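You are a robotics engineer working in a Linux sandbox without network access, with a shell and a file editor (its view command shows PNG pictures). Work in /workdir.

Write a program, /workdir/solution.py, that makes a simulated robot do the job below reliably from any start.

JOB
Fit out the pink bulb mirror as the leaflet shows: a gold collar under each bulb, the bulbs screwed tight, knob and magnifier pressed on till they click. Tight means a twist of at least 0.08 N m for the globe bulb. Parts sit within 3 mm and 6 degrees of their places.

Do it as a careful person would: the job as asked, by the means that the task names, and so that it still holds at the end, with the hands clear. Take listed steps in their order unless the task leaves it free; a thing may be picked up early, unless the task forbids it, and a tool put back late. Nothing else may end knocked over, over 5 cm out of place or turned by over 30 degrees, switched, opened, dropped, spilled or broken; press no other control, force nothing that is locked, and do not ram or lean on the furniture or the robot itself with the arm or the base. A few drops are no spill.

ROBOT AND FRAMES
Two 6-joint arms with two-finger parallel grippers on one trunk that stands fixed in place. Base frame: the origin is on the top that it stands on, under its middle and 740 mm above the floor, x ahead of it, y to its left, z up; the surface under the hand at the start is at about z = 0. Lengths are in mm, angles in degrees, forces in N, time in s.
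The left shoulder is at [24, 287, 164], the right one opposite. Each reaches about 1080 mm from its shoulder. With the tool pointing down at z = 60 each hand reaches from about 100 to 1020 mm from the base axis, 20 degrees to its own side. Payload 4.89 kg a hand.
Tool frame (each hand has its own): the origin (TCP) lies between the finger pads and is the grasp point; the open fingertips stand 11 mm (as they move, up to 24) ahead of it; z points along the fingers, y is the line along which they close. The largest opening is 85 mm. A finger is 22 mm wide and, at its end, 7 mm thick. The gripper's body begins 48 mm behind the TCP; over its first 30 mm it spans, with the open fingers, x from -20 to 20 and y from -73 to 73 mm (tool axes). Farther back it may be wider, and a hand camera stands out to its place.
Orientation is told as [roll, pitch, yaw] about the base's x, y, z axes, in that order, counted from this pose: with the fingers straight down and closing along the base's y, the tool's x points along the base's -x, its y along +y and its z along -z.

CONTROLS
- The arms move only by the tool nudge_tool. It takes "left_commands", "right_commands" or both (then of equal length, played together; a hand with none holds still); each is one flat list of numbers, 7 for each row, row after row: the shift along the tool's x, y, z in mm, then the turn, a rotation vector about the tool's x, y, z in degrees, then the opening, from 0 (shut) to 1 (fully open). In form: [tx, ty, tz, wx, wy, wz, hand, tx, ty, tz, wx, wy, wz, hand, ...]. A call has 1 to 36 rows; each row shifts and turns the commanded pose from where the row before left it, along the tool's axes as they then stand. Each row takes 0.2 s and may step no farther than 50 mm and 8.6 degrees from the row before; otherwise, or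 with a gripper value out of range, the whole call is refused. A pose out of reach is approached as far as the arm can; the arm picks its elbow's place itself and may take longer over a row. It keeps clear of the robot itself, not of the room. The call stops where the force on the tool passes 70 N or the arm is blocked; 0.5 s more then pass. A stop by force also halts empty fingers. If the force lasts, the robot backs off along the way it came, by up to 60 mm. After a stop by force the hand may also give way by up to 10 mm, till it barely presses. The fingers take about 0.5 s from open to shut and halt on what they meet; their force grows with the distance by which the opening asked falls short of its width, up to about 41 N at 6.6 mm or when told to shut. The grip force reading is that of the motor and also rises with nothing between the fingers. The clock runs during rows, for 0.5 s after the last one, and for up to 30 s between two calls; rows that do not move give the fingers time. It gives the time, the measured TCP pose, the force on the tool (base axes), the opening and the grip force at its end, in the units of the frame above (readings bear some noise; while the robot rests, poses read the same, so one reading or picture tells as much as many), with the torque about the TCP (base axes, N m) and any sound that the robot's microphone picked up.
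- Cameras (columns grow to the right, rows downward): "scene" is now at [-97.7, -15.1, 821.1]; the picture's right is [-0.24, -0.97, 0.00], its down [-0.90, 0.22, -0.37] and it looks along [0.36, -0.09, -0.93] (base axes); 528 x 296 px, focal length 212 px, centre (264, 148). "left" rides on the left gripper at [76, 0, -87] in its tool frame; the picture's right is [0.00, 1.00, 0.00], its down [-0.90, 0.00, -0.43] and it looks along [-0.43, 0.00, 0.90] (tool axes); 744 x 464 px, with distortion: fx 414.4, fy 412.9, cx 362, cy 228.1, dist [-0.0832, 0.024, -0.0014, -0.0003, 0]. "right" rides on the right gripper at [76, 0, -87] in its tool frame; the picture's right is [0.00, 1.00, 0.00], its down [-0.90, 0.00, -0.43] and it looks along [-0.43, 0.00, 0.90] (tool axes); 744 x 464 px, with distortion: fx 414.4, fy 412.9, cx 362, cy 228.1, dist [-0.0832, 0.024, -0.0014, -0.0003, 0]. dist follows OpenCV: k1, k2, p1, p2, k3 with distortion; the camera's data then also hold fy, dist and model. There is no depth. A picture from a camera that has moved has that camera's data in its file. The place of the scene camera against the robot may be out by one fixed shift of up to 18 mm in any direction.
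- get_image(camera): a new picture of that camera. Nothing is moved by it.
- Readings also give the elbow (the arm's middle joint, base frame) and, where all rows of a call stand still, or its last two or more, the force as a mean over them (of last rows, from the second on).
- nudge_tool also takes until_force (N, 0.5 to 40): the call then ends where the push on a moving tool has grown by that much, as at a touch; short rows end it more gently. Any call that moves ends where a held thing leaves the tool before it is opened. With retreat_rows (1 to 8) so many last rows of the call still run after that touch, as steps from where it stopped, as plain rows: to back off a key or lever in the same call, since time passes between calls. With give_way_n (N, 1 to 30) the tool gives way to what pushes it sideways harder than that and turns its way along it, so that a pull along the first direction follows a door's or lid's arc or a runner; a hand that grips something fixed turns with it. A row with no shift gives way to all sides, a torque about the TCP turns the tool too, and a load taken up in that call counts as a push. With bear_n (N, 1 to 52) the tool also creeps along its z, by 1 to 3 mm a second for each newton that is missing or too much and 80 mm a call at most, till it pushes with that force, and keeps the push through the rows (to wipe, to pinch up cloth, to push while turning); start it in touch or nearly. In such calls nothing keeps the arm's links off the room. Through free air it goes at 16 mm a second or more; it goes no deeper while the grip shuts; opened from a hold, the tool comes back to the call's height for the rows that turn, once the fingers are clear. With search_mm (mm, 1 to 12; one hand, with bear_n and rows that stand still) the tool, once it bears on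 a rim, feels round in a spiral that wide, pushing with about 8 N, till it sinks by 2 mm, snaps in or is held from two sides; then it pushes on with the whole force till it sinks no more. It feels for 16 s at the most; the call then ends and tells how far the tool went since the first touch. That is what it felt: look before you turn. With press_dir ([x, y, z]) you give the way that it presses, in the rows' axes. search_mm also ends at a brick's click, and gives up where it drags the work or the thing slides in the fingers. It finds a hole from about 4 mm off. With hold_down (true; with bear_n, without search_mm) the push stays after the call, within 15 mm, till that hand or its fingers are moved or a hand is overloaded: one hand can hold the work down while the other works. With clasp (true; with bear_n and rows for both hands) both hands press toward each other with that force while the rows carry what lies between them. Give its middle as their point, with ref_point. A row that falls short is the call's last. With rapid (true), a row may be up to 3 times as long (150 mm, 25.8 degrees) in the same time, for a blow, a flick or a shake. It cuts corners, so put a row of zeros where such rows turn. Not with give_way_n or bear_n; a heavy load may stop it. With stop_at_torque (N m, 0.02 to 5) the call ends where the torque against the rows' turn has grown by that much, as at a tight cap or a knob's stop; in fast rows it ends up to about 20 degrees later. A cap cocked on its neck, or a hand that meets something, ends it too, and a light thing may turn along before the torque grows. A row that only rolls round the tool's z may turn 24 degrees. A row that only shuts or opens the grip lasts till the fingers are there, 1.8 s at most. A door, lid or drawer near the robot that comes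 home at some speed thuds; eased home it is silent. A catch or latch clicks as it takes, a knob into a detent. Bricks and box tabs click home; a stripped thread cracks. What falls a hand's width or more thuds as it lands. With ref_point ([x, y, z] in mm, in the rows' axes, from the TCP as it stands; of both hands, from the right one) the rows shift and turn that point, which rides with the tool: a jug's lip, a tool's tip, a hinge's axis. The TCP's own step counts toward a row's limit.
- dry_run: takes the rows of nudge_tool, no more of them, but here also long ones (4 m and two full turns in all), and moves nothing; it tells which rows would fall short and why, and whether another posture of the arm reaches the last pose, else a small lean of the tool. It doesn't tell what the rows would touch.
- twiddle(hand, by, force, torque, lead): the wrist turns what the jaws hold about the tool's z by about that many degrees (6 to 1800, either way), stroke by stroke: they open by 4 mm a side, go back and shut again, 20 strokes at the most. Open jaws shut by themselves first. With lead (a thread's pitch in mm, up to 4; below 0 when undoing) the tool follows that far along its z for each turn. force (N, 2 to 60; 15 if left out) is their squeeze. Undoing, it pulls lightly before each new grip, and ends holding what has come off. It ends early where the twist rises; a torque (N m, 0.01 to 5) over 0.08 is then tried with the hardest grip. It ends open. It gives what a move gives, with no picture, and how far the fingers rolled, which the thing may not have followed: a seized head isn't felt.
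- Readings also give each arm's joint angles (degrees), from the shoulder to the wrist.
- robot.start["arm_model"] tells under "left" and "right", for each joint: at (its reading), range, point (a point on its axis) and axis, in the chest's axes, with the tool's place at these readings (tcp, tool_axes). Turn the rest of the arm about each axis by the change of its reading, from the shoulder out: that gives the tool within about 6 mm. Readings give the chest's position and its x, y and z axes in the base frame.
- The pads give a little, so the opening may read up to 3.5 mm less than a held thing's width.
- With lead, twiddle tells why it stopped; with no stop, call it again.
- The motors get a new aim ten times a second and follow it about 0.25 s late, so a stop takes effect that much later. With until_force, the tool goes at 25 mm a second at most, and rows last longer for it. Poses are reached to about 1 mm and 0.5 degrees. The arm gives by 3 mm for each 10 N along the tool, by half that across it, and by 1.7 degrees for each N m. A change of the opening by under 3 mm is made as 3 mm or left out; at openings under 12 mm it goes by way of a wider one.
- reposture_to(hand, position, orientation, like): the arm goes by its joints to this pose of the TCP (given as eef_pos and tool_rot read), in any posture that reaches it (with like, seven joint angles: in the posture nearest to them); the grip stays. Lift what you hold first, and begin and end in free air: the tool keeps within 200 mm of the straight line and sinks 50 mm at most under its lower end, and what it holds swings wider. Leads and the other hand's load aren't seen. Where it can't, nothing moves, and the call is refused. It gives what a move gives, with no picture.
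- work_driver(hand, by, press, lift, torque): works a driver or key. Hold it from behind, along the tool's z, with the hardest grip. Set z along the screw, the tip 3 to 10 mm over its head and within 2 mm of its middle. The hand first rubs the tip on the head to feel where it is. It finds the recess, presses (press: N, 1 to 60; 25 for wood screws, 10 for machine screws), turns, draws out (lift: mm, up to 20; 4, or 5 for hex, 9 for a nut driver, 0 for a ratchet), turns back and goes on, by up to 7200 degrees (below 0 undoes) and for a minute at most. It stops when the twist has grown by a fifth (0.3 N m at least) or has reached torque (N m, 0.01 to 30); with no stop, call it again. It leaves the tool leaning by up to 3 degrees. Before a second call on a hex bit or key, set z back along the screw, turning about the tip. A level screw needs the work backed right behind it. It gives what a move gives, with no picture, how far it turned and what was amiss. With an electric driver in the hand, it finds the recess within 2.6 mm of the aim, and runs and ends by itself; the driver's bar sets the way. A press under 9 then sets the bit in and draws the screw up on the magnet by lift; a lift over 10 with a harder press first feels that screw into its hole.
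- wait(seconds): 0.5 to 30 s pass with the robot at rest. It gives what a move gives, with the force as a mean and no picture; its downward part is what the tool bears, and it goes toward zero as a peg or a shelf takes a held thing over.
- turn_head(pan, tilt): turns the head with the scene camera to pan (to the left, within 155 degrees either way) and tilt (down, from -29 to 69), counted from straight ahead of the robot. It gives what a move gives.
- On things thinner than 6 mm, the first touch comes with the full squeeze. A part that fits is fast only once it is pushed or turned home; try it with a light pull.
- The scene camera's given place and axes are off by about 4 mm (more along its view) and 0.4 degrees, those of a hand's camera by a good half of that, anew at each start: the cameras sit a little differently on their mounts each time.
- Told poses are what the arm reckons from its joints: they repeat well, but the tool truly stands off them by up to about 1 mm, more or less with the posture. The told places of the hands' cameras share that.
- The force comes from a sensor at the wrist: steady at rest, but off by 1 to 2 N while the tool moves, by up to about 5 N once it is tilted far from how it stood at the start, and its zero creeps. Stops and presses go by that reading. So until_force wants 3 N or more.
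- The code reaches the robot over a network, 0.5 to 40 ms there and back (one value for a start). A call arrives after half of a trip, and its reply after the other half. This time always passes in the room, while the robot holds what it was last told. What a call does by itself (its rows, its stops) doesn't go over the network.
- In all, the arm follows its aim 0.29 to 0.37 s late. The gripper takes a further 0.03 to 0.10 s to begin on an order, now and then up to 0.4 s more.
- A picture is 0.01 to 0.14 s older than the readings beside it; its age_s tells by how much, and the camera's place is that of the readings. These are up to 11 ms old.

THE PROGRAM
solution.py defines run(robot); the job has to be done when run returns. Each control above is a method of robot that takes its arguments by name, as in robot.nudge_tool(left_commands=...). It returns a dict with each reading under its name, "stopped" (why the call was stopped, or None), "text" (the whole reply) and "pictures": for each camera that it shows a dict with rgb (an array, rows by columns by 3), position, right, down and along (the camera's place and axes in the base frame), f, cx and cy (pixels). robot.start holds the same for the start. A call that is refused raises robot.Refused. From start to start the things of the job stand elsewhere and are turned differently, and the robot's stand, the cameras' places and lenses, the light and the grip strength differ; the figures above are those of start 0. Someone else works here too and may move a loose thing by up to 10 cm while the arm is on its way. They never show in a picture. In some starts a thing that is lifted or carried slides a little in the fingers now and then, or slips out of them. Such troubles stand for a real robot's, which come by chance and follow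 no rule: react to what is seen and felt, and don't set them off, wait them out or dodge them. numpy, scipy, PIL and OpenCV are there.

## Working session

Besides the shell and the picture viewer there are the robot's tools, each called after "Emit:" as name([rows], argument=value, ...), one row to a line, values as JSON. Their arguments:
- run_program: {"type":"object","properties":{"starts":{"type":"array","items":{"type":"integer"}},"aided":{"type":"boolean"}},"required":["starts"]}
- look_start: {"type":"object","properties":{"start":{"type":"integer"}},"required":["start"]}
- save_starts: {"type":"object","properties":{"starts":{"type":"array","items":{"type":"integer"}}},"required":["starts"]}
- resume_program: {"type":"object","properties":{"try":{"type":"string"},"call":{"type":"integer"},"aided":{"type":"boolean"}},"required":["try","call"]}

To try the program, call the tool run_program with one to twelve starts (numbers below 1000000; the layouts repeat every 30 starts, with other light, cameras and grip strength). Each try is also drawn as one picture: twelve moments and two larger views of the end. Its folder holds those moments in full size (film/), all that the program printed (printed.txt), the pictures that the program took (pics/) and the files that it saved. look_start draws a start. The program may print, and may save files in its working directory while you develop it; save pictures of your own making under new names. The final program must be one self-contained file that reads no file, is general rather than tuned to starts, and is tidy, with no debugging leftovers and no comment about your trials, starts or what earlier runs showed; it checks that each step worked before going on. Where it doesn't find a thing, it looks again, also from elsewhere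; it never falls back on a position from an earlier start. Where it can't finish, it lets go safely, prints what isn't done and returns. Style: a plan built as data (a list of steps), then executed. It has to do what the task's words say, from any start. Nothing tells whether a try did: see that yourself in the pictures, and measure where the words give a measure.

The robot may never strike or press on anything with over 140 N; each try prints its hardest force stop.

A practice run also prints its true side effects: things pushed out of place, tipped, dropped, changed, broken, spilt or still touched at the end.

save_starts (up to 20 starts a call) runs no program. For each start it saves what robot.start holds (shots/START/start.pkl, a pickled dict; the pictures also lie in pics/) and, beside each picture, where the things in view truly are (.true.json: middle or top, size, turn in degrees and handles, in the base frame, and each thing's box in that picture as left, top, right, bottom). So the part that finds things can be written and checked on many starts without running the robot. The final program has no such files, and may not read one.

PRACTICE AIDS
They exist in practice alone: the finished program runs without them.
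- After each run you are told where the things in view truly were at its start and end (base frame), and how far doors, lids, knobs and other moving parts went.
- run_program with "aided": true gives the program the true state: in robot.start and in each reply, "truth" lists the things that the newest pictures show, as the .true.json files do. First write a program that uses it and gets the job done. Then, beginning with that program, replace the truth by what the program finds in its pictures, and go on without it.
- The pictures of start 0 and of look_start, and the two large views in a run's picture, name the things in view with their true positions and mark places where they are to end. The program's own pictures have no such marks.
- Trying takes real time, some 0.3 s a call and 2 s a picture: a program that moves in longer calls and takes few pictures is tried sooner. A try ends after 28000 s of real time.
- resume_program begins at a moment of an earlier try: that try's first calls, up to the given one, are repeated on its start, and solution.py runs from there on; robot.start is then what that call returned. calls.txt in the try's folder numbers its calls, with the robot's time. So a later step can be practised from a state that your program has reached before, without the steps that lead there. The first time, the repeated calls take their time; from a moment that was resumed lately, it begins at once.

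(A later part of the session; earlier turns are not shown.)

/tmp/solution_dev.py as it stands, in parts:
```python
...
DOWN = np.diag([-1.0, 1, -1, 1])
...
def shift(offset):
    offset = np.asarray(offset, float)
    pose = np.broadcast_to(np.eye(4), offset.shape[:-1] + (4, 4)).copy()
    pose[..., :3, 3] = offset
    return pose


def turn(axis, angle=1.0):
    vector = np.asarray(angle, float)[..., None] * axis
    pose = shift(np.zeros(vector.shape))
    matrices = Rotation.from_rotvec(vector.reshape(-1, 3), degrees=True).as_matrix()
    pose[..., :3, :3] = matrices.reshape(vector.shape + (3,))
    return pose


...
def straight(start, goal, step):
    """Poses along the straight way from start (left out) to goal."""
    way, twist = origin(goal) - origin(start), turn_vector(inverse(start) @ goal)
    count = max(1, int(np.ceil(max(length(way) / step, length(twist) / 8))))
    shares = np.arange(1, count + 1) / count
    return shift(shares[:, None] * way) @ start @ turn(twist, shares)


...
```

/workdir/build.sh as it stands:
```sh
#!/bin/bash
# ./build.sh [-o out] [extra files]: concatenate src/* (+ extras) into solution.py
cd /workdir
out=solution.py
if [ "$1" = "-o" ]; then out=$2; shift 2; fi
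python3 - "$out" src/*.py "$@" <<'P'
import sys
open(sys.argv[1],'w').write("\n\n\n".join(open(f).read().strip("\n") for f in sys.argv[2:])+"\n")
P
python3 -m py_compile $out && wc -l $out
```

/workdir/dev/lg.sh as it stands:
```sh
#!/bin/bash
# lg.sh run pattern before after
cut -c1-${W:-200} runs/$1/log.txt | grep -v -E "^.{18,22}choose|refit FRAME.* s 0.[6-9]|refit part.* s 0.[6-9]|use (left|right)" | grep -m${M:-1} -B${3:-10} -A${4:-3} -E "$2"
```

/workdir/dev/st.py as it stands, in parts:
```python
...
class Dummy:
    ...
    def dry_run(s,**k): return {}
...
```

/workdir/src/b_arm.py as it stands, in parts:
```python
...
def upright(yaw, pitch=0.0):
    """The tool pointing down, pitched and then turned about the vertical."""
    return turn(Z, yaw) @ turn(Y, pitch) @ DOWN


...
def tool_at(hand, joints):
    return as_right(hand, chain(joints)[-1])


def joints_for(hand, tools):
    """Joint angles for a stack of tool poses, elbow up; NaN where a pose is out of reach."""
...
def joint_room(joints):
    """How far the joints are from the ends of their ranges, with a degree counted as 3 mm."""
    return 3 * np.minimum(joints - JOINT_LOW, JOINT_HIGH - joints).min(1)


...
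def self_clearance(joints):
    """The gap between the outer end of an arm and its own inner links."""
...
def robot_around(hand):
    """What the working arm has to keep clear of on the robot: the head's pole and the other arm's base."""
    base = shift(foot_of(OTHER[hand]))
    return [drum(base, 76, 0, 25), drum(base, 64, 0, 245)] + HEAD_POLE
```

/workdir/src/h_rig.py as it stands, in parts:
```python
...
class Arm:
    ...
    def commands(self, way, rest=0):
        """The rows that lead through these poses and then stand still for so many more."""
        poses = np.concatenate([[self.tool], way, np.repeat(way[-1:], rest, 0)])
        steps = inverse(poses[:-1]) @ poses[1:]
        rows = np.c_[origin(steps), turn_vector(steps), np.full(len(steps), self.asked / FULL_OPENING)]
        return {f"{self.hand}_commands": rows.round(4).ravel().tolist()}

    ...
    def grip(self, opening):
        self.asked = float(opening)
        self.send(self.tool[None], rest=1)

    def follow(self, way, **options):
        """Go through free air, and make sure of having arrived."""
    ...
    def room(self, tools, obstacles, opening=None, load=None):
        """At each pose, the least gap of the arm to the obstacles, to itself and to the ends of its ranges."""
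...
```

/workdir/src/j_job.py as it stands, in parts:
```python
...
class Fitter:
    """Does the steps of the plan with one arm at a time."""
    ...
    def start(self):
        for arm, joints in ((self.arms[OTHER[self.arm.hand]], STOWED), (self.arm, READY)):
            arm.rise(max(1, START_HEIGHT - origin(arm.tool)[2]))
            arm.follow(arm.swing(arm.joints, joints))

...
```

Emit:
run_program(starts=[62,63,64,65,66,67,68,69], aided=true)

```text
start 62: the program ran to its end; ended at 1650 s after 792 calls; force stops 0; side effects: none; picture: runs/025_start62/film.png
truly, at the start (base frame, mm): mirror frame middle [369.0, -91.0, 26.0], turned -92.0 degrees; bulb collar middle [242.0, 215.0, 7.0], turned 77.0 degrees; bulb collar middle [338.0, 138.0, 7.0], turned -166.0 degrees; bulb collar middle [381.0, 262.0, 7.0], turned -176.0 degrees; bulb collar middle [230.0, 115.0, 7.0], turned 162.0 degrees; bulb collar middle [450.0, 287.0, 7.0], turned -66.0 degrees; globe bulb middle [71.0, -144.0, 17.0], turned 172.0 degrees; globe bulb middle [407.0, -425.0, 17.0], turned -33.0 degrees; globe bulb middle [505.0, -385.0, 17.0], turned -101.0 degrees; dimmer knob middle [423.0, 150.0, 10.0], turned 142.0 degrees; round magnifier middle [588.0, 196.0, 7.0], turned 60.0 degrees; mirror leaflet middle [624.0, -75.0, 133.0], turned -90.0 degrees; bulb rack middle [355.0, -320.0, 15.0], turned -90.0 degrees
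truly, at the end (base frame, mm): mirror frame middle [365.0, -89.0, 26.0], turned -93.0 degrees; bulb collar middle [430.0, 25.0, 35.0], turned 104.0 degrees; bulb collar middle [326.0, 32.0, 35.0], turned -122.0 degrees; bulb collar middle [419.0, -210.0, 35.0], turned -160.0 degrees; bulb collar middle [315.0, -205.0, 35.0], turned 151.0 degrees; bulb collar middle [467.0, -94.0, 35.0], turned -134.0 degrees; globe bulb middle [419.0, -210.0, 68.0], turned -105.0 degrees; globe bulb middle [467.0, -94.0, 68.0], turned 121.0 degrees; globe bulb middle [326.0, 31.0, 68.0], turned -113.0 degrees; globe bulb middle [314.0, -205.0, 68.0], turned -44.0 degrees; globe bulb middle [430.0, 26.0, 68.0], turned 30.0 degrees; dimmer knob middle [258.0, -146.0, 41.0], turned 130.0 degrees; round magnifier middle [266.0, -29.0, 38.0], turned 16.0 degrees; grommet cover middle [417.0, 375.0, 7.0], turned -90.0 degrees; pin block middle [302.0, 460.0, 10.0], turned -90.0 degrees; cable grommet middle [437.0, 455.0, 10.0], turned -90.0 degrees
[102] collar 1: simulated slip
[145] collar 1: the collar isn't on its site
[214] collar 1: simulated slip
[278] collar 1: simulated slip
[402] collar 1: simulated slip
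[445] collar 1: the collar isn't on its site
[526] collar 1: the collar didn't go onto its site: the hand ended 10.6 mm over its goal
[821] magnifier: the magnifier isn't seen where it was
[1650] The mirror is fitted out.

start 63: the program ran to its end; ended at 1441 s after 638 calls; force stops 0; side effects: none; picture: runs/025_start63/film.png
truly, at the start (base frame, mm): mirror frame middle [304.0, 49.0, 26.0], turned -90.0 degrees; bulb collar middle [58.0, 263.0, 7.0], turned 35.0 degrees; bulb collar middle [482.0, 336.0, 7.0], turned 73.0 degrees; bulb collar middle [257.0, 291.0, 7.0], turned -44.0 degrees; bulb collar middle [351.0, 323.0, 7.0], turned -7.0 degrees; globe bulb middle [548.0, -227.0, 17.0], turned 37.0 degrees; globe bulb middle [292.0, -262.0, 17.0], turned -63.0 degrees; globe bulb middle [83.0, -253.0, 17.0], turned 151.0 degrees; globe bulb middle [120.0, 72.0, 17.0], turned 71.0 degrees; globe bulb middle [398.0, -231.0, 17.0], turned 152.0 degrees; dimmer knob middle [371.0, 414.0, 10.0], turned -54.0 degrees; mirror leaflet middle [574.0, 75.0, 133.0], turned -90.0 degrees; bulb rack middle [305.0, -170.0, 15.0], turned -90.0 degrees; hardware leaflet middle [556.0, 830.0, 133.0], turned -90.0 degrees
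truly, at the end (base frame, mm): mirror frame middle [301.0, 49.0, 26.0], turned -91.0 degrees; bulb collar middle [258.0, 167.0, 35.0], turned 3.0 degrees; bulb collar middle [254.0, -69.0, 35.0], turned -84.0 degrees; bulb collar middle [403.0, 47.0, 35.0], turned 41.0 degrees; bulb collar middle [362.0, 166.0, 35.0], turned -75.0 degrees; bulb collar middle [359.0, -70.0, 35.0], turned -18.0 degrees; globe bulb middle [403.0, 48.0, 68.0], turned -128.0 degrees; globe bulb middle [362.0, 166.0, 68.0], turned -158.0 degrees; globe bulb middle [255.0, -69.0, 68.0], turned -84.0 degrees; globe bulb middle [257.0, 167.0, 68.0], turned 71.0 degrees; globe bulb middle [360.0, -70.0, 68.0], turned -59.0 degrees; dimmer knob middle [196.0, -12.0, 41.0], turned -126.0 degrees; round magnifier middle [199.0, 105.0, 38.0], turned 155.0 degrees; mirror leaflet middle [574.0, 75.0, 133.0], turned -90.0 degrees
[176] collar 3: the collar isn't seen where it was
[466] magnifier: simulated slip
[540] magnifier: simulated slip
[807] bulb 2: simulated slip
[1440] The mirror is fitted out.

start 64: the program ran to its end; ended at 1445 s after 730 calls; force stops 0; side effects: none; picture: runs/025_start64/film.png
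truly, at the start (base frame, mm): mirror frame middle [280.0, -25.0, 26.0], turned -90.0 degrees; bulb collar middle [42.0, 206.0, 7.0], turned -114.0 degrees; bulb collar middle [124.0, 227.0, 7.0], turned 48.0 degrees; bulb collar middle [231.0, 316.0, 7.0], turned -92.0 degrees; bulb collar middle [231.0, 191.0, 7.0], turned -51.0 degrees; bulb collar middle [396.0, 196.0, 7.0], turned 169.0 degrees; globe bulb middle [109.0, -260.0, 17.0], turned -154.0 degrees; globe bulb middle [510.0, -343.0, 17.0], turned -47.0 degrees; globe bulb middle [94.0, -79.0, 17.0], turned -31.0 degrees; globe bulb middle [285.0, -370.0, 17.0], turned -166.0 degrees; dimmer knob middle [455.0, 283.0, 10.0], turned 102.0 degrees; round magnifier middle [319.0, 192.0, 7.0], turned 175.0 degrees; mirror leaflet middle [557.0, -1.0, 133.0], turned -88.0 degrees; grommet cover middle [367.0, 425.0, 7.0], turned -90.0 degrees
truly, at the end (base frame, mm): mirror frame middle [279.0, -25.0, 26.0], turned -90.0 degrees; bulb collar middle [338.0, -144.0, 35.0], turned -113.0 degrees; bulb collar middle [339.0, 93.0, 35.0], turned 47.0 degrees; bulb collar middle [233.0, 93.0, 35.0], turned 49.0 degrees; bulb collar middle [233.0, -144.0, 35.0], turned -65.0 degrees; bulb collar middle [381.0, -26.0, 35.0], turned 129.0 degrees; globe bulb middle [381.0, -25.0, 68.0], turned 6.0 degrees; globe bulb middle [339.0, 93.0, 68.0], turned -26.0 degrees; globe bulb middle [339.0, -143.0, 68.0], turned -69.0 degrees; globe bulb middle [234.0, -143.0, 68.0], turned -50.0 degrees; globe bulb middle [157.0, -355.0, 17.0], turned 46.0 degrees; dimmer knob middle [175.0, -87.0, 41.0], turned 22.0 degrees; round magnifier middle [177.0, 30.0, 38.0], turned 145.0 degrees; mirror leaflet middle [557.0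, -1.0, 133.0], turned -88.0 degrees; grommet cover middle [367.0, 425.0, 7.0], turned -90.0 degrees
[236] collar 4: simulated slip
[380] collar 5: simulated slip
[429] collar 5: the collar isn't on its site
[1333] bulb 5: the fingers shut to 0.0 mm on the bulb, not to 45 mm
[1348] bulb 5: the left hand finds no clear way
[1363] bulb 5: the left hand finds no clear way
[1377] bulb 5: the left hand finds no clear way
[1391] bulb 5: the left hand finds no clear way
[1407] bulb 5: the left hand finds no clear way
[1420] bulb 5: the left hand finds no clear way
[1433] bulb 5: the left hand finds no clear way
[1439] bulb 5: given up
[1445] Not done: bulb 5

start 65: the program ran to its end; ended at 1571 s after 746 calls; force stops 0; side effects: none; picture: runs/025_start65/film.png
truly, at the start (base frame, mm): mirror frame middle [250.0, -93.0, 26.0], turned 104.0 degrees; bulb collar middle [167.0, 148.0, 7.0], turned 28.0 degrees; bulb collar middle [404.0, 259.0, 7.0], turned -88.0 degrees; bulb collar middle [195.0, 253.0, 7.0], turned -143.0 degrees; bulb collar middle [457.0, 187.0, 7.0], turned 146.0 degrees; bulb collar middle [467.0, 98.0, 7.0], turned -111.0 degrees; globe bulb middle [276.0, -385.0, 17.0], turned -38.0 degrees; globe bulb middle [436.0, -386.0, 18.0], turned 33.0 degrees; globe bulb middle [463.0, -141.0, 17.0], turned -88.0 degrees; dimmer knob middle [306.0, 165.0, 10.0], turned 110.0 degrees; round magnifier middle [541.0, 269.0, 7.0], turned -10.0 degrees; mirror leaflet middle [624.0, -80.0, 133.0], turned -92.0 degrees; bulb rack middle [355.0, -320.0, 15.0], turned -90.0 degrees; grommet cover middle [417.0, 375.0, 7.0], turned -90.0 degrees; nylon roller middle [352.0, 340.0, 4.0], turned -90.0 degrees; cable grommet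 middle [437.0, 455.0, 10.0], turned -90.0 degrees
truly, at the end (base frame, mm): mirror frame middle [248.0, -93.0, 26.0], turned 105.0 degrees; bulb collar middle [262.0, 32.0, 35.0], turned 43.0 degrees; bulb collar middle [150.0, -119.0, 35.0], turned -154.0 degrees; bulb collar middle [321.0, -196.0, 35.0], turned 171.0 degrees; bulb collar middle [160.0, 5.0, 35.0], turned 111.0 degrees; bulb collar middle [220.0, -222.0, 35.0], turned -142.0 degrees; globe bulb middle [322.0, -196.0, 68.0], turned -136.0 degrees; globe bulb middle [262.0, 32.0, 68.0], turned -129.0 degrees; globe bulb middle [160.0, 6.0, 68.0], turned -138.0 degrees; globe bulb middle [150.0, -119.0, 68.0], turned -117.0 degrees; globe bulb middle [220.0, -223.0, 68.0], turned 31.0 degrees; dimmer knob middle [333.0, -7.0, 41.0], turned 113.0 degrees; round magnifier middle [361.0, -121.0, 38.0], turned -74.0 degrees; bulb rack middle [355.0, -320.0, 15.0], turned -90.0 degrees; mirror leaflet middle [624.0, -80.0, 133.0], turned -92.0 degrees
[354] magnifier: simulated slip
[394] magnifier: the magnifier isn't on its site
[849] bulb 3: simulated slip
[1243] bulb 5: the right hand gets no look at the bulb
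[1307] bulb 5: the left hand finds no clear way
[1342] bulb 5: simulated slip
[1382] bulb 5: the bulb isn't on its site
[1571] The mirror is fitted out.

start 66: the program ran to its end; ended at 1320 s after 546 calls; force stops 0; side effects: none; picture: runs/025_start66/film.png
truly, at the start (base frame, mm): mirror frame middle [367.0, 28.0, 26.0], turned -90.0 degrees; bulb collar middle [56.0, 254.0, 7.0], turned 118.0 degrees; bulb collar middle [180.0, 289.0, 7.0], turned -63.0 degrees; bulb collar middle [409.0, 319.0, 7.0], turned 161.0 degrees; bulb collar middle [121.0, 173.0, 7.0], turned -137.0 degrees; bulb collar middle [323.0, 331.0, 7.0], turned 20.0 degrees; globe bulb middle [366.0, -304.0, 17.0], turned -142.0 degrees; globe bulb middle [244.0, -173.0, 17.0], turned 13.0 degrees; globe bulb middle [586.0, -300.0, 17.0], turned -72.0 degrees; globe bulb middle [73.0, -251.0, 17.0], turned -180.0 degrees; globe bulb middle [258.0, -321.0, 17.0], turned -39.0 degrees; dimmer knob middle [455.0, 229.0, 10.0], turned 124.0 degrees; round magnifier middle [393.0, 225.0, 7.0], turned -90.0 degrees; mirror leaflet middle [630.0, 123.0, 133.0], turned -90.0 degrees; bulb rack middle [355.0, -220.0, 15.0], turned -90.0 degrees
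truly, at the end (base frame, mm): mirror frame middle [363.0, 27.0, 26.0], turned -90.0 degrees; bulb collar middle [319.0, -91.0, 35.0], turned 91.0 degrees; bulb collar middle [318.0, 145.0, 35.0], turned -83.0 degrees; bulb collar middle [424.0, -91.0, 35.0], turned 131.0 degrees; bulb collar middle [422.0, 145.0, 35.0], turned -76.0 degrees; bulb collar middle [465.0, 28.0, 35.0], turned -9.0 degrees; globe bulb middle [319.0, -91.0, 68.0], turned 85.0 degrees; globe bulb middle [317.0, 145.0, 68.0], turned -73.0 degrees; globe bulb middle [422.0, 145.0, 68.0], turned -64.0 degrees; globe bulb middle [465.0, 28.0, 68.0], turned -60.0 degrees; globe bulb middle [424.0, -91.0, 68.0], turned -51.0 degrees; dimmer knob middle [259.0, -36.0, 41.0], turned 94.0 degrees; round magnifier middle [261.0, 81.0, 38.0], turned -120.0 degrees; bulb rack middle [355.0, -220.0, 15.0], turned -90.0 degrees
[269] collar 4: the collar isn't seen where it was
[956] bulb 4: simulated slip
[1320] The mirror is fitted out.

start 67: the program ran to its end; ended at 3267 s after 1659 calls; force stops 0; side effects: none; picture: runs/025_start67/film.png
truly, at the start (base frame, mm): mirror frame middle [335.0, 19.0, 26.0], turned -89.0 degrees; bulb collar middle [399.0, 358.0, 7.0], turned -23.0 degrees; bulb collar middle [104.0, 209.0, 7.0], turned 78.0 degrees; bulb collar middle [353.0, 250.0, 7.0], turned -147.0 degrees; bulb collar middle [182.0, 268.0, 7.0], turned 91.0 degrees; globe bulb middle [111.0, -140.0, 17.0], turned 179.0 degrees; globe bulb middle [394.0, -362.0, 17.0], turned -10.0 degrees; globe bulb middle [406.0, -172.0, 17.0], turned 88.0 degrees; globe bulb middle [501.0, -324.0, 17.0], turned -140.0 degrees; globe bulb middle [332.0, -294.0, 17.0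], turned -150.0 degrees; dimmer knob middle [292.0, 396.0, 10.0], turned 98.0 degrees; round magnifier middle [449.0, 252.0, 7.0], turned -175.0 degrees; mirror leaflet middle [619.0, -1.0, 133.0], turned -89.0 degrees; bulb rack middle [355.0, -220.0, 15.0], turned -90.0 degrees; grommet cover middle [417.0, 475.0, 7.0], turned -90.0 degrees
truly, at the end (base frame, mm): mirror frame middle [335.0, 19.0, 26.0], turned -89.0 degrees; bulb collar middle [289.0, 136.0, 35.0], turned -115.0 degrees; bulb collar middle [398.0, -98.0, 35.0], turned -121.0 degrees; bulb collar middle [394.0, 138.0, 35.0], turned 98.0 degrees; bulb collar middle [438.0, 20.0, 35.0], turned -177.0 degrees; bulb collar middle [293.0, -100.0, 35.0], turned 32.0 degrees; globe bulb middle [111.0, -140.0, 17.0], turned 179.0 degrees; globe bulb middle [394.0, -362.0, 17.0], turned -10.0 degrees; globe bulb middle [406.0, -172.0, 17.0], turned 88.0 degrees; globe bulb middle [501.0, -324.0, 17.0], turned -140.0 degrees; globe bulb middle [332.0, -294.0, 17.0], turned -150.0 degrees; dimmer knob middle [353.0, 222.0, 14.0], turned 89.0 degrees; round magnifier middle [449.0, 252.0, 7.0], turned -175.0 degrees; nylon roller middle [352.0, 440.0, 4.0], turned -90.0 degrees; brass cam lock middle [292.0, 440.0, 5.0], turned 110.0 degrees; brass cam lock middle [237.0, 440.0, 5.0], turned -155.0 degrees
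[324] collar 5: simulated slip
[450] knob: simulated slip
[838] knob: no knob is found that there is room to take
[1260] knob: no knob is found that there is room to take
[1679] knob: no knob is found that there is room to take
[2056] knob: no knob is found that there is room to take
[2483] knob: no knob is found that there is room to take
[2887] knob: no knob is found that there is room to take
[3256] knob: no knob is found that there is room to take
[3264] knob: given up
[3267] Not done: knob, magnifier, bulb 1, bulb 2, bulb 3, bulb 4, bulb 5

start 68: the program ran to its end; ended at 1560 s after 693 calls; force stops 0; side effects: none; picture: runs/025_start68/film.png
truly, at the start (base frame, mm): mirror frame middle [223.0, 2.0, 26.0], turned 175.0 degrees; bulb collar middle [235.0, 388.0, 7.0], turned 98.0 degrees; bulb collar middle [578.0, 346.0, 7.0], turned 136.0 degrees; bulb collar middle [73.0, 197.0, 7.0], turned -177.0 degrees; bulb collar middle [400.0, 201.0, 7.0], turned -62.0 degrees; bulb collar middle [173.0, 228.0, 7.0], turned -140.0 degrees; globe bulb middle [109.0, -230.0, 17.0], turned 25.0 degrees; globe bulb middle [303.0, -355.0, 17.0], turned -138.0 degrees; globe bulb middle [198.0, -358.0, 17.0], turned -128.0 degrees; globe bulb middle [344.0, -278.0, 17.0], turned 175.0 degrees; globe bulb middle [461.0, -324.0, 17.0], turned -145.0 degrees; dimmer knob middle [427.0, 386.0, 10.0], turned -105.0 degrees; round magnifier middle [465.0, 295.0, 7.0], turned -104.0 degrees; mirror leaflet middle [574.0, 25.0, 133.0], turned -90.0 degrees; bulb rack middle [305.0, -220.0, 15.0], turned -90.0 degrees; grommet cover middle [367.0, 475.0, 7.0], turned -90.0 degrees
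truly, at the end (base frame, mm): mirror frame middle [242.0, -7.0, 26.0], turned 177.0 degrees; bulb collar middle [362.0, 32.0, 35.0], turned 110.0 degrees; bulb collar middle [235.0, -109.0, 35.0], turned 82.0 degrees; bulb collar middle [126.0, 45.0, 35.0], turned 165.0 degrees; bulb collar middle [120.0, -60.0, 35.0], turned -136.0 degrees; bulb collar middle [356.0, -74.0, 35.0], turned 157.0 degrees; globe bulb middle [236.0, -109.0, 68.0], turned 0.0 degrees; globe bulb middle [120.0, -60.0, 68.0], turned 83.0 degrees; globe bulb middle [362.0, 31.0, 68.0], turned -167.0 degrees; globe bulb middle [126.0, 45.0, 68.0], turned -89.0 degrees; globe bulb middle [356.0, -73.0, 68.0], turned -53.0 degrees; dimmer knob middle [186.0, 101.0, 41.0], turned -168.0 degrees; round magnifier middle [302.0, 92.0, 38.0], turned -126.0 degrees; mirror leaflet middle [574.0, 25.0, 133.0], turned -90.0 degrees; grommet cover middle [367.0, 475.0, 7.0], turned -90.0 degrees
[180] collar 2: simulated slip
[328] collar 4: simulated slip
[398] collar 4: simulated slip
[895] bulb 2: simulated slip
[1560] The mirror is fitted out.

start 69: the program ran to its end; ended at 1485 s after 682 calls; force stops 0; side effects: none; picture: runs/025_start69/film.png
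truly, at the start (base frame, mm): mirror frame middle [330.0, -75.0, 26.0], turned -90.0 degrees; bulb collar middle [388.0, 282.0, 7.0], turned -8.0 degrees; bulb collar middle [459.0, 232.0, 7.0], turned 85.0 degrees; bulb collar middle [338.0, 159.0, 7.0], turned -8.0 degrees; bulb collar middle [280.0, 245.0, 7.0], turned 85.0 degrees; bulb collar middle [541.0, 228.0, 7.0], turned 101.0 degrees; globe bulb middle [276.0, -433.0, 17.0], turned 163.0 degrees; globe bulb middle [480.0, -423.0, 17.0], turned -67.0 degrees; globe bulb middle [115.0, -165.0, 17.0], turned -91.0 degrees; globe bulb middle [348.0, -255.0, 17.0], turned -168.0 degrees; globe bulb middle [496.0, -273.0, 17.0], turned -1.0 degrees; dimmer knob middle [456.0, 118.0, 10.0], turned -78.0 degrees; round magnifier middle [128.0, 101.0, 7.0], turned -81.0 degrees; mirror leaflet middle [624.0, -75.0, 133.0], turned -90.0 degrees; bulb rack middle [355.0, -320.0, 15.0], turned -90.0 degrees
truly, at the end (base frame, mm): mirror frame middle [328.0, -75.0, 26.0], turned -90.0 degrees; bulb collar middle [284.0, 43.0, 35.0], turned -55.0 degrees; bulb collar middle [389.0, 44.0, 35.0], turned 51.0 degrees; bulb collar middle [388.0, -193.0, 35.0], turned -18.0 degrees; bulb collar middle [283.0, -193.0, 35.0], turned 71.0 degrees; bulb collar middle [431.0, -75.0, 35.0], turned 61.0 degrees; globe bulb middle [388.0, 43.0, 68.0], turned -58.0 degrees; globe bulb middle [388.0, -193.0, 68.0], turned -46.0 degrees; globe bulb middle [430.0, -75.0, 68.0], turned 46.0 degrees; globe bulb middle [283.0, 43.0, 68.0], turned -44.0 degrees; globe bulb middle [283.0, -193.0, 68.0], turned 18.0 degrees; dimmer knob middle [224.0, -137.0, 41.0], turned -108.0 degrees; round magnifier middle [226.0, -20.0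, 38.0], turned -101.0 degrees; bulb rack middle [355.0, -320.0, 15.0], turned -90.0 degrees; mirror leaflet middle [624.0, -75.0, 133.0], turned -90.0 degrees
[152] collar 2: simulated slip
[249] collar 3: the collar isn't seen where it was
[286] collar 3: simulated slip
[331] collar 3: the collar isn't on its site
[433] collar 4: simulated slip
[544] collar 5: simulated slip
[1485] The mirror is fitted out.
```

```bash
cd /workdir; grep -h -E "SIMDROP|turn_over" runs/025_*/log.txt | cut -c20-80 | tr '\n' ';'; echo; grep -E "confirm.*tilt 0/([1-9][0-9]+|[4-9])" runs/025_*/log.txt | cut -c1-150; W=210 dev/lg.sh 025_start64 "fingers shut to" 32 14
```

```text
IMDROP collar [465.6 -54.3  93. ];urn_over collar;IMDROP overturned collar [334.6 164.8  69.7];urn_over collar;IMDROP overturned collar [470.8 209.8  45.5];urn_over collar;IMDROP collar [ 443.6 -115.6   82.6];IMDROP magnifier [205.7 204.7  95. ];IMDROP magnifier [221.  174.1  88. ];IMDROP bulb [ 282.5 -230.3  131.1];IMDROP collar [269.  106.  101.6];IMDROP collar [243.4  58.6  82.3];urn_over collar;IMDROP magnifier [352.2 -88.5  86.4];IMDROP bulb [ 338.7 -342.1  120.3];SIMDROP bulb [ 322.4 -195.8  153.3];IMDROP bulb [ 411.  -173.5  113.4];IMDROP collar [269.3 311.6  82.2];IMDROP knob [325.4 122.2 103.7];IMDROP collar [339.9  75.5  77.8];IMDROP collar [113.5 117.4  84.7];IMDROP collar [ 69.2 155.1  75.5];IMDROP bulb [ 193.7 -292.3  131.4];IMDROP collar [ 410.  -138.6   87.8];IMDROP collar [419.8  63.5  82.8];IMDROP collar [ 305.3 -138.5   87.8];IMDROP collar [340.1  83.5  83.4];
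[ 536 1155.7 p105]  -> confirm  h 86.1 err [-1.3 -1.3  1.6] tilt 0/0 cpu 0.1
[ 536 1155.7 p105]  -> choose (bulb@[ 299. -375.   23.]/0.82 right (by_the_globe 7 4))  cpu 0.4
[ 536 1155.7 p105] inspect bulb@[ 299. -375.   23.]/0.82
[ 542 1165.8 p107]  -> inspect bulb@[ 299. -375.   23.]/0.83 err [-0.4 -0.1  0.9] tilt 73/72 cpu 1.2
[ 542 1165.8 p107]  -> choose (bulb@[ 299. -375.   23.]/0.83 right (by_the_globe 7 4))  cpu 0.2
[ 542 1165.8 p107] take bulb@[ 299. -375.   23.]/0.83 (by_the_globe 7 4)
[ 547 1175.6 p108]    nudge_tool right {'until_force': 10} [306.1, -376.0, 60.9] F [0.8, -1.5, -0.1] op 59.3  
[ 548 1179.7 p108]    nudge_tool right {'until_force': 5} [306.2, -376.2, 30.7] F [0.0, -1.3, 0.5] op 59.3  
[ 550 1182.9 p108]  -> take  op 44.8 axis [-5.9 -0.  -8.1] cpu 0.5
[ 550 1182.9 p108] set_on bulb 4
[ 553 1189.0 p109]    held [ 0.2  1.6 10.4] moved [-0.   1.8 -0.2] 1.6 deg s 0.75 err [-1.7 -1.5  0.1] tilt 1/1
[ 554 1190.4 p109]    nudge_tool right {'until_force': 10} [236.5, -148.4, 133.2] F [1.0, -1.5, 0.2] op 44.8  
[ 555 1191.8 p109]    nudge_tool right {'until_force': 10} [236.9, -148.5, 120.5] F [1.4, -1.1, 0.1] op 44.8  
[ 556 1194.8 p109]    nudge_tool right {'until_force': 5} [236.8, -149.1, 102.6] F [1.6, -1.2, 0.9] op 44.8 stopped in row 12 (right hand): the force on the t 
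[ 562 1201.8 p110] confirm bulb 4 v110 99.5
[ 562 1201.8 p110]  -> confirm  h 93.7 err [-1.5 -0.9  0.2] tilt 0/0 cpu 0.0
[ 564 1204.4 p110]    nudge_tool right {'until_force': 10} [233.5, -144.5, 137.2] F [0.2, -0.5, 0.0] op 61.2  
[ 565 1205.5 p110]    nudge_tool right {'until_force': 10} [233.2, -143.8, 136.3] F [0.6, -0.6, 0.0] op 61.2  
[ 566 1209.9 p110]    nudge_tool right {'until_force': 5} [233.8, -143.7, 102.7] F [0.2, -0.4, 0.4] op 61.2  
[ 567 1285.1 p110]    twiddle right {'by': 1500, 'force': 15, 'torque': 0.2, 'lead': 2.8} [234.1, -143.4, 95.7] F [0.3, -0.1, -0.2] op 64.0 the twist at the wrist rose to the torque asked fo {'fingers rolled': 
[ 572 1289.9 p111] confirm bulb 4 v111 87.5
[ 572 1289.9 p111]  -> confirm  h 85.6 err [-1.3 -1.2  1.1] tilt 0/0 cpu 0.1
[ 572 1289.9 p111]  -> choose (bulb@[ 187. -380.   23.]/0.81 left (by_the_globe 7 4))  cpu 0.1
[ 576 1306.9 p111] inspect bulb@[ 187. -380.   23.]/0.81
[ 582 1317.8 p113]  -> inspect bulb@[ 187. -379.   22.]/0.81 err [0.  0.9 0.6] tilt 73/72 cpu 1.0
[ 582 1317.8 p113]  -> choose (bulb@[ 187. -379.   22.]/0.81 left (by_the_globe 7 4))  cpu 0.1
[ 582 1317.8 p113] take bulb@[ 187. -379.   22.]/0.81 (by_the_globe 7 4)
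[ 584 1319.9 p113]    dry row 17, 18, 19, 20, 21, 22, 25 (row 17: the arm would meet the other arm; short by 3.0 mm and 3.0 degrees; no clear posture reaches the last pose from here)
[ 585 1319.9 p113]    dry row 25, 26 (row 25: the arm would meet the robot's body; short by 13.0 mm and 0.0 degrees; no clear posture reaches the last pose from here)
[ 586 1319.9 p113]    dry row 18, 19, 20, 22, 23 (row 18: the arm would meet the other arm; short by 7.0 mm and 7.0 degrees; no clear posture reaches the last pose from here)
[ 590 1327.7 p114]    nudge_tool left {'until_force': 10} [195.3, -380.8, 66.8] F [0.6, -1.2, 0.3] op 59.3  
[ 591 1331.8 p114]    nudge_tool left {'until_force': 5} [195.2, -381.4, 58.2] F [0.1, -0.7, 0.7] op 59.3  
[ 592 1333.3 p114] PRINT bulb 5: the fingers shut to 0.0 mm on the bulb, not to 45 mm
[ 592 1333.3 p114] back_off
[ 595 1337.5 p114]  -> choose (bulb@[ 187. -379.   22.]/0.81 left (by_the_globe 7 4))  cpu 0.1
[ 595 1337.5 p114] inspect bulb@[ 187. -379.   22.]/0.81
[ 596 1337.5 p114]    dry row 3, 4, 5, 11, 12, 13 (row 3: the arm would meet the other arm; short by 22.0 mm and 5.0 degrees; another posture of the arm reaches the last pose)
[ 597 1337.5 p114]    dry row 4, 5, 6, 7, 8, 9 (row 4: the arm would meet the other arm; short by 8.0 mm and 7.0 degrees; another posture of the arm reaches the last pose)
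[ 598 1337.5 p114]    dry row 5, 6, 7, 8, 9, 10, 11 (row 5: the arm would meet the other arm; short by 6.0 mm and 7.0 degrees; another posture of the arm reaches the last pose)
[ 604 1345.7 p116]  -> inspect bulb@[ 165. -367.   23.]/0.77 err [-0.5  0.7  0.8] tilt 73/72 cpu 1.3
[ 604 1345.7 p116]  -> choose (bulb@[ 165. -367.   23.]/0.77 left (by_the_globe 7 4))  cpu 0.1
[ 604 1345.7 p116] take bulb@[ 165. -367.   23.]/0.77 (by_the_globe 7 4)
[ 606 1347.8 p116]    dry row 21, 22 (row 21: the arm would meet the robot's body; short by 5.0 mm and 0.0 degrees; no clear posture reaches the last pose from here)
[ 607 1347.8 p116]    dry row 29, 30 (row 29: the arm would meet the robot's body; short by 15.0 mm and 0.0 degrees; no clear posture reaches the last pose from here)
[ 608 1347.8 p116]    dry row 29, 30 (row 29: the arm would meet the robot's body; short by 10.0 mm and 0.0 degrees; no clear posture reaches the last pose from here)
[ 609 1347.8 p116]    dry row 24, 25, 28 (row 24: the arm would meet the other arm; short by 8.0 mm and 2.0 degrees; no clear posture reaches the last pose from here)
[ 610 1347.8 p116]    dry row 20, 21, 23, 24 (row 20: the arm would meet the other arm; short by 6.0 mm and 8.0 degrees; no clear posture reaches the last pose from here)
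```

```bash
cd /workdir; sed -n '/^\[ 604 .*take/,$p' runs/025_start64/log.txt | cut -c1-330 | head -40; ls runs/025_start64 | tail -15; ls runs/025_start64/film
```

```text
[ 604 1345.7 p116] take bulb@[ 165. -367.   23.]/0.77 (by_the_globe 7 4)
[ 606 1347.8 p116]    dry row 21, 22 (row 21: the arm would meet the robot's body; short by 5.0 mm and 0.0 degrees; no clear posture reaches the last pose from here)
[ 607 1347.8 p116]    dry row 29, 30 (row 29: the arm would meet the robot's body; short by 15.0 mm and 0.0 degrees; no clear posture reaches the last pose from here)
[ 608 1347.8 p116]    dry row 29, 30 (row 29: the arm would meet the robot's body; short by 10.0 mm and 0.0 degrees; no clear posture reaches the last pose from here)
[ 609 1347.8 p116]    dry row 24, 25, 28 (row 24: the arm would meet the other arm; short by 8.0 mm and 2.0 degrees; no clear posture reaches the last pose from here)
[ 610 1347.8 p116]    dry row 20, 21, 23, 24 (row 20: the arm would meet the other arm; short by 6.0 mm and 8.0 degrees; no clear posture reaches the last pose from here)
[ 611 1347.8 p116]    dry row 19, 20, 21, 22, 23, 26 (row 19: the arm would meet the other arm; short by 5.0 mm and 5.0 degrees; no clear posture reaches the last pose from here)
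[ 612 1347.8 p116]    dry row 26, 27, 30 (row 26: the arm would meet the robot's body; short by 5.0 mm and 8.0 degrees; no clear posture reaches the last pose from here)
[ 612 1347.8 p116]    unreachable u1
[ 612 1347.8 p116] PRINT bulb 5: the left hand finds no clear way
[ 612 1347.8 p116] back_off
[ 615 1353.8 p116]  -> choose (bulb@[ 165. -367.   23.]/0.77 left (by_the_globe 7 4))  cpu 0.3
[ 615 1353.8 p116] use left
[ 615 1353.8 p116] inspect bulb@[ 165. -367.   23.]/0.77
[ 621 1360.4 p118]  -> inspect bulb@[ 165. -367.   22.]/0.79 err [-0.6  0.7  0.4] tilt 73/72 cpu 0.9
[ 621 1360.4 p118]  -> choose (bulb@[ 165. -367.   22.]/0.79 left (by_the_globe 7 4))  cpu 0.4
[ 621 1360.4 p118] take bulb@[ 165. -367.   22.]/0.79 (by_the_globe 7 4)
[ 623 1362.9 p118]    dry row 7, 9, 10 (row 7: the arm would meet the other arm; short by 2.0 mm and 3.0 degrees; no clear posture reaches the last pose from here)
[ 624 1362.9 p118]    dry row 19, 20 (row 19: the arm would meet the robot's body; short by 22.0 mm and 0.0 degrees; no clear posture reaches the last pose from here)
[ 625 1362.9 p118]    dry row 18, 19, 21, 22, 23 (row 18: the arm would meet the other arm; short by 13.0 mm and 7.0 degrees; no clear posture reaches the last pose from here)
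[ 626 1362.9 p118]    dry row 17, 18 (row 17: the arm would meet the robot's body; short by 12.0 mm and 0.0 degrees; no clear posture reaches the last pose from here)
[ 627 1362.9 p118]    dry row 14, 15, 18 (row 14: the arm would meet the other arm; short by 8.0 mm and 1.0 degrees; no clear posture reaches the last pose from here)
[ 628 1362.9 p118]    dry row 12, 13, 16 (row 12: the arm would meet the robot's body; short by 2.0 mm and 3.0 degrees; no clear posture reaches the last pose from here)
[ 629 1362.9 p118]    dry row 13, 14, 15, 18 (row 13: the arm would meet the robot's body; short by 2.0 mm and 3.0 degrees; no clear posture reaches the last pose from here)
[ 630 1362.9 p118]    dry row 14, 15, 17, 18, 19 (row 14: the arm would meet the other arm; short by 6.0 mm and 2.0 degrees; no clear posture reaches the last pose from here)
[ 631 1362.9 p118]    dry row 8, 9, 11, 12 (row 8: the arm would meet the other arm; short by 3.0 mm and 7.0 degrees; no clear posture reaches the last pose from here)
[ 631 1362.9 p118]    unreachable u2
[ 631 1362.9 p118] PRINT bulb 5: the left hand finds no clear way
[ 631 1362.9 p118] back_off
[ 634 1368.5 p118]  -> choose (bulb@[ 165. -367.   22.]/0.79 left (by_the_globe 7 4))  cpu 0.4
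[ 634 1368.5 p118] use left
[ 634 1368.5 p118] inspect bulb@[ 165. -367.   22.]/0.79
[ 638 1371.1 p119]    dry row 10, 11, 12, 13, 14, 15, 16, 17, 18, 19, 20 (row 10: the arm would meet the other arm; short by 3.0 mm and 8.0 degrees; another posture of the arm reaches the last pos
[ 641 1374.3 p120]  -> inspect bulb@[ 165. -367.   22.]/0.78 err [-0.5  0.9  0.3] tilt 72/72 cpu 1.1
[ 641 1374.3 p120]  -> choose (bulb@[ 165. -367.   22.]/0.78 left (by_the_globe 7 4))  cpu 0.4
[ 641 1374.3 p120] take bulb@[ 165. -367.   22.]/0.78 (by_the_globe 7 4)
[ 643 1376.8 p120]    dry row 13, 14 (row 13: the arm would meet the other arm; short by 25.0 mm and 0.0 degrees; no clear posture reaches the last pose from here)
[ 644 1376.8 p120]    dry row 22, 23, 24, 26, 27, 28 (row 22: the arm would meet the other arm; short by 9.0 mm and 7.0 degrees; no clear posture reaches the last pose from here)
[ 645 1376.8 p120]    dry row 14, 15, 16, 17, 18, 19, 20, 22, 23, 24 (row 14: the arm would meet the other arm; short by 3.0 mm and 8.0 degrees; no clear posture reaches the last pose from here)
[ 646 1376.8 p120]    dry row 21, 22 (row 21: the arm would meet the robot's body; short by 12.0 mm and 0.0 degrees; no clear posture reaches the last pose from here)
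v114.pkl
v115.pkl
v116.pkl
v117.pkl
v118.pkl
v119.pkl
v120.pkl
v121.pkl
v122.pkl
v123.pkl
v124.pkl
v125.pkl
v126.pkl
v127.pkl
v128.pkl
00_0s.png
01_48s.png
02_96s.png
03_142s.png
04_206s.png
05_292s.png
06_403s.png
07_557s.png
08_815s.png
09_1013s.png
10_1285s.png
11_1445s.png
```

```bash
cd /workdir; grep -h "  dry " runs/02[125]_*/log.txt | sed -e 's/.*: the arm would/would/' -e 's/; short.*//' | cut -c1-80 | sort | uniq -c | sort -rn | head; grep -c "  dry " runs/02[25]_*/log.txt | tr '\n' ' '
```

```text
    178 would meet the other arm
     54 would meet the robot's body
```

```bash
cd /workdir/dev; cat > dry.py <<'E'
import pickle,re
def run(robot):
    f=Fitter(robot); f.start(); a=f.arm
    g=np.random.default_rng(int(abs(robot.start['left_eef_pos'][1]*10))); data=[]
    obst=[table]+robot_around('left')
    for phase,(hover,centre,r0,r1) in enumerate((((330,-300,330),(60,-420),90,230),((300,0,330),(20,0),60,200))):
        a.follow(straight(a.tool,shift(hover)@upright(-60+60*phase,0),40))
        for opening in (85,59,25):
            a.grip(opening); n=0
            while n<170:
                ang=np.radians(g.uniform(-60,120) if phase==0 else g.uniform(-120,120)); r=g.uniform(r0,r1)
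                p=np.array([centre[0]+r*np.cos(ang),centre[1]+r*np.sin(ang),25])
                T=shift(p)@turn(Z,g.uniform(0,360))@turn(Y,g.uniform(0,55))@DOWN@turn(Z,g.uniform(0,360))
                way=shift(np.outer(np.arange(200,-1,-8),Z))@T
                j=joints_for('left',way)
                if not (joint_room(j)>0).all() or self_clearance(j).min()<45: continue
                gaps=a.room(way,robot_around('left'))
                if gaps[0]<45 or gaps.min()>45: continue
                lead=tool_at('left',np.linspace(a.joints,j[0],9))[1:-1]
                try: o=robot.dry_run(**a.commands(np.r_[lead,way]))
                except robot.Refused: continue
                data.append((phase,opening,way,str(o.get('left hand would fall short','')),len(lead))); n+=1
    pickle.dump(data,open('dry.pkl','wb'))
E
cd ..; ./build.sh dev/dry.py
```

```text
1805 solution.py
```

Emit:
run_program(starts=[0,4])

```text
start 0: the program ran to its end; ended at 84 s after 1032 calls; force stops 0; side effects: none; picture: runs/026_start0/film.png
truly, at the start (base frame, mm): mirror frame middle [280.0, -25.0, 26.0], turned -90.0 degrees; bulb collar middle [247.0, 295.0, 7.0], turned -74.0 degrees; bulb collar middle [133.0, 314.0, 7.0], turned 39.0 degrees; bulb collar middle [497.0, 220.0, 7.0], turned 104.0 degrees; bulb collar middle [87.0, 147.0, 7.0], turned -29.0 degrees; bulb collar middle [243.0, 187.0, 7.0], turned -36.0 degrees; globe bulb middle [87.0, -187.0, 17.0], turned 41.0 degrees; globe bulb middle [267.0, -320.0, 17.0], turned -162.0 degrees; globe bulb middle [324.0, -225.0, 17.0], turned -35.0 degrees; globe bulb middle [322.0, -399.0, 17.0], turned 40.0 degrees; dimmer knob middle [330.0, 266.0, 10.0], turned 37.0 degrees; round magnifier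 middle [399.0, 226.0, 7.0], turned -79.0 degrees; mirror leaflet middle [562.0, -48.0, 133.0], turned -90.0 degrees; bulb rack middle [305.0, -270.0, 15.0], turned -90.0 degrees; grommet cover middle [367.0, 425.0, 7.0], turned -90.0 degrees
truly, at the end (base frame, mm): mirror frame middle [280.0, -25.0, 26.0], turned -90.0 degrees; bulb collar middle [247.0, 295.0, 7.0], turned -74.0 degrees; bulb collar middle [133.0, 314.0, 7.0], turned 39.0 degrees; bulb collar middle [497.0, 220.0, 7.0], turned 104.0 degrees; bulb collar middle [87.0, 147.0, 7.0], turned -29.0 degrees; bulb collar middle [243.0, 187.0, 7.0], turned -36.0 degrees; globe bulb middle [227.0, -411.0, 17.0], turned -13.0 degrees; globe bulb middle [87.0, -187.0, 17.0], turned 41.0 degrees; globe bulb middle [267.0, -320.0, 17.0], turned -162.0 degrees; globe bulb middle [324.0, -225.0, 17.0], turned -35.0 degrees; globe bulb middle [322.0, -399.0, 17.0], turned 40.0 degrees; dimmer knob middle [330.0, 266.0, 10.0], turned 37.0 degrees; round magnifier middle [399.0, 226.0, 7.0], turned -79.0 degrees; mirror leaflet middle [562.0, -48.0, 133.0], turned -90.0 degrees; bulb rack middle [305.0, -270.0, 15.0], turned -90.0 degrees

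start 4: the program ran to its end; ended at 67 s after 1032 calls; force stops 0; side effects: none; picture: runs/026_start4/film.png
truly, at the start (base frame, mm): mirror frame middle [280.0, -25.0, 26.0], turned -90.0 degrees; bulb collar middle [42.0, 206.0, 7.0], turned -114.0 degrees; bulb collar middle [124.0, 227.0, 7.0], turned 48.0 degrees; bulb collar middle [231.0, 316.0, 7.0], turned -92.0 degrees; bulb collar middle [231.0, 191.0, 7.0], turned -51.0 degrees; bulb collar middle [396.0, 196.0, 7.0], turned 169.0 degrees; globe bulb middle [109.0, -260.0, 17.0], turned -154.0 degrees; globe bulb middle [510.0, -343.0, 17.0], turned -47.0 degrees; globe bulb middle [94.0, -79.0, 17.0], turned -31.0 degrees; globe bulb middle [285.0, -370.0, 17.0], turned -166.0 degrees; globe bulb middle [178.0, -367.0, 17.0], turned 49.0 degrees; round magnifier middle [319.0, 192.0, 7.0], turned 175.0 degrees; mirror leaflet middle [557.0, -1.0, 133.0], turned -88.0 degrees; bulb rack middle [305.0, -270.0, 15.0], turned -90.0 degrees; grommet cover middle [367.0, 425.0, 7.0], turned -90.0 degrees
truly, at the end (base frame, mm): mirror frame middle [280.0, -25.0, 26.0], turned -90.0 degrees; bulb collar middle [42.0, 206.0, 7.0], turned -114.0 degrees; bulb collar middle [124.0, 227.0, 7.0], turned 48.0 degrees; bulb collar middle [231.0, 316.0, 7.0], turned -92.0 degrees; bulb collar middle [231.0, 191.0, 7.0], turned -51.0 degrees; bulb collar middle [396.0, 196.0, 7.0], turned 169.0 degrees; globe bulb middle [109.0, -260.0, 17.0], turned -154.0 degrees; globe bulb middle [510.0, -343.0, 17.0], turned -47.0 degrees; globe bulb middle [94.0, -79.0, 17.0], turned -31.0 degrees; globe bulb middle [285.0, -370.0, 17.0], turned -166.0 degrees; globe bulb middle [178.0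, -367.0, 17.0], turned 49.0 degrees; round magnifier middle [319.0, 192.0, 7.0], turned 175.0 degrees; mirror leaflet middle [557.0, -1.0, 133.0], turned -88.0 degrees; bulb rack middle [305.0, -270.0, 15.0], turned -90.0 degrees
```

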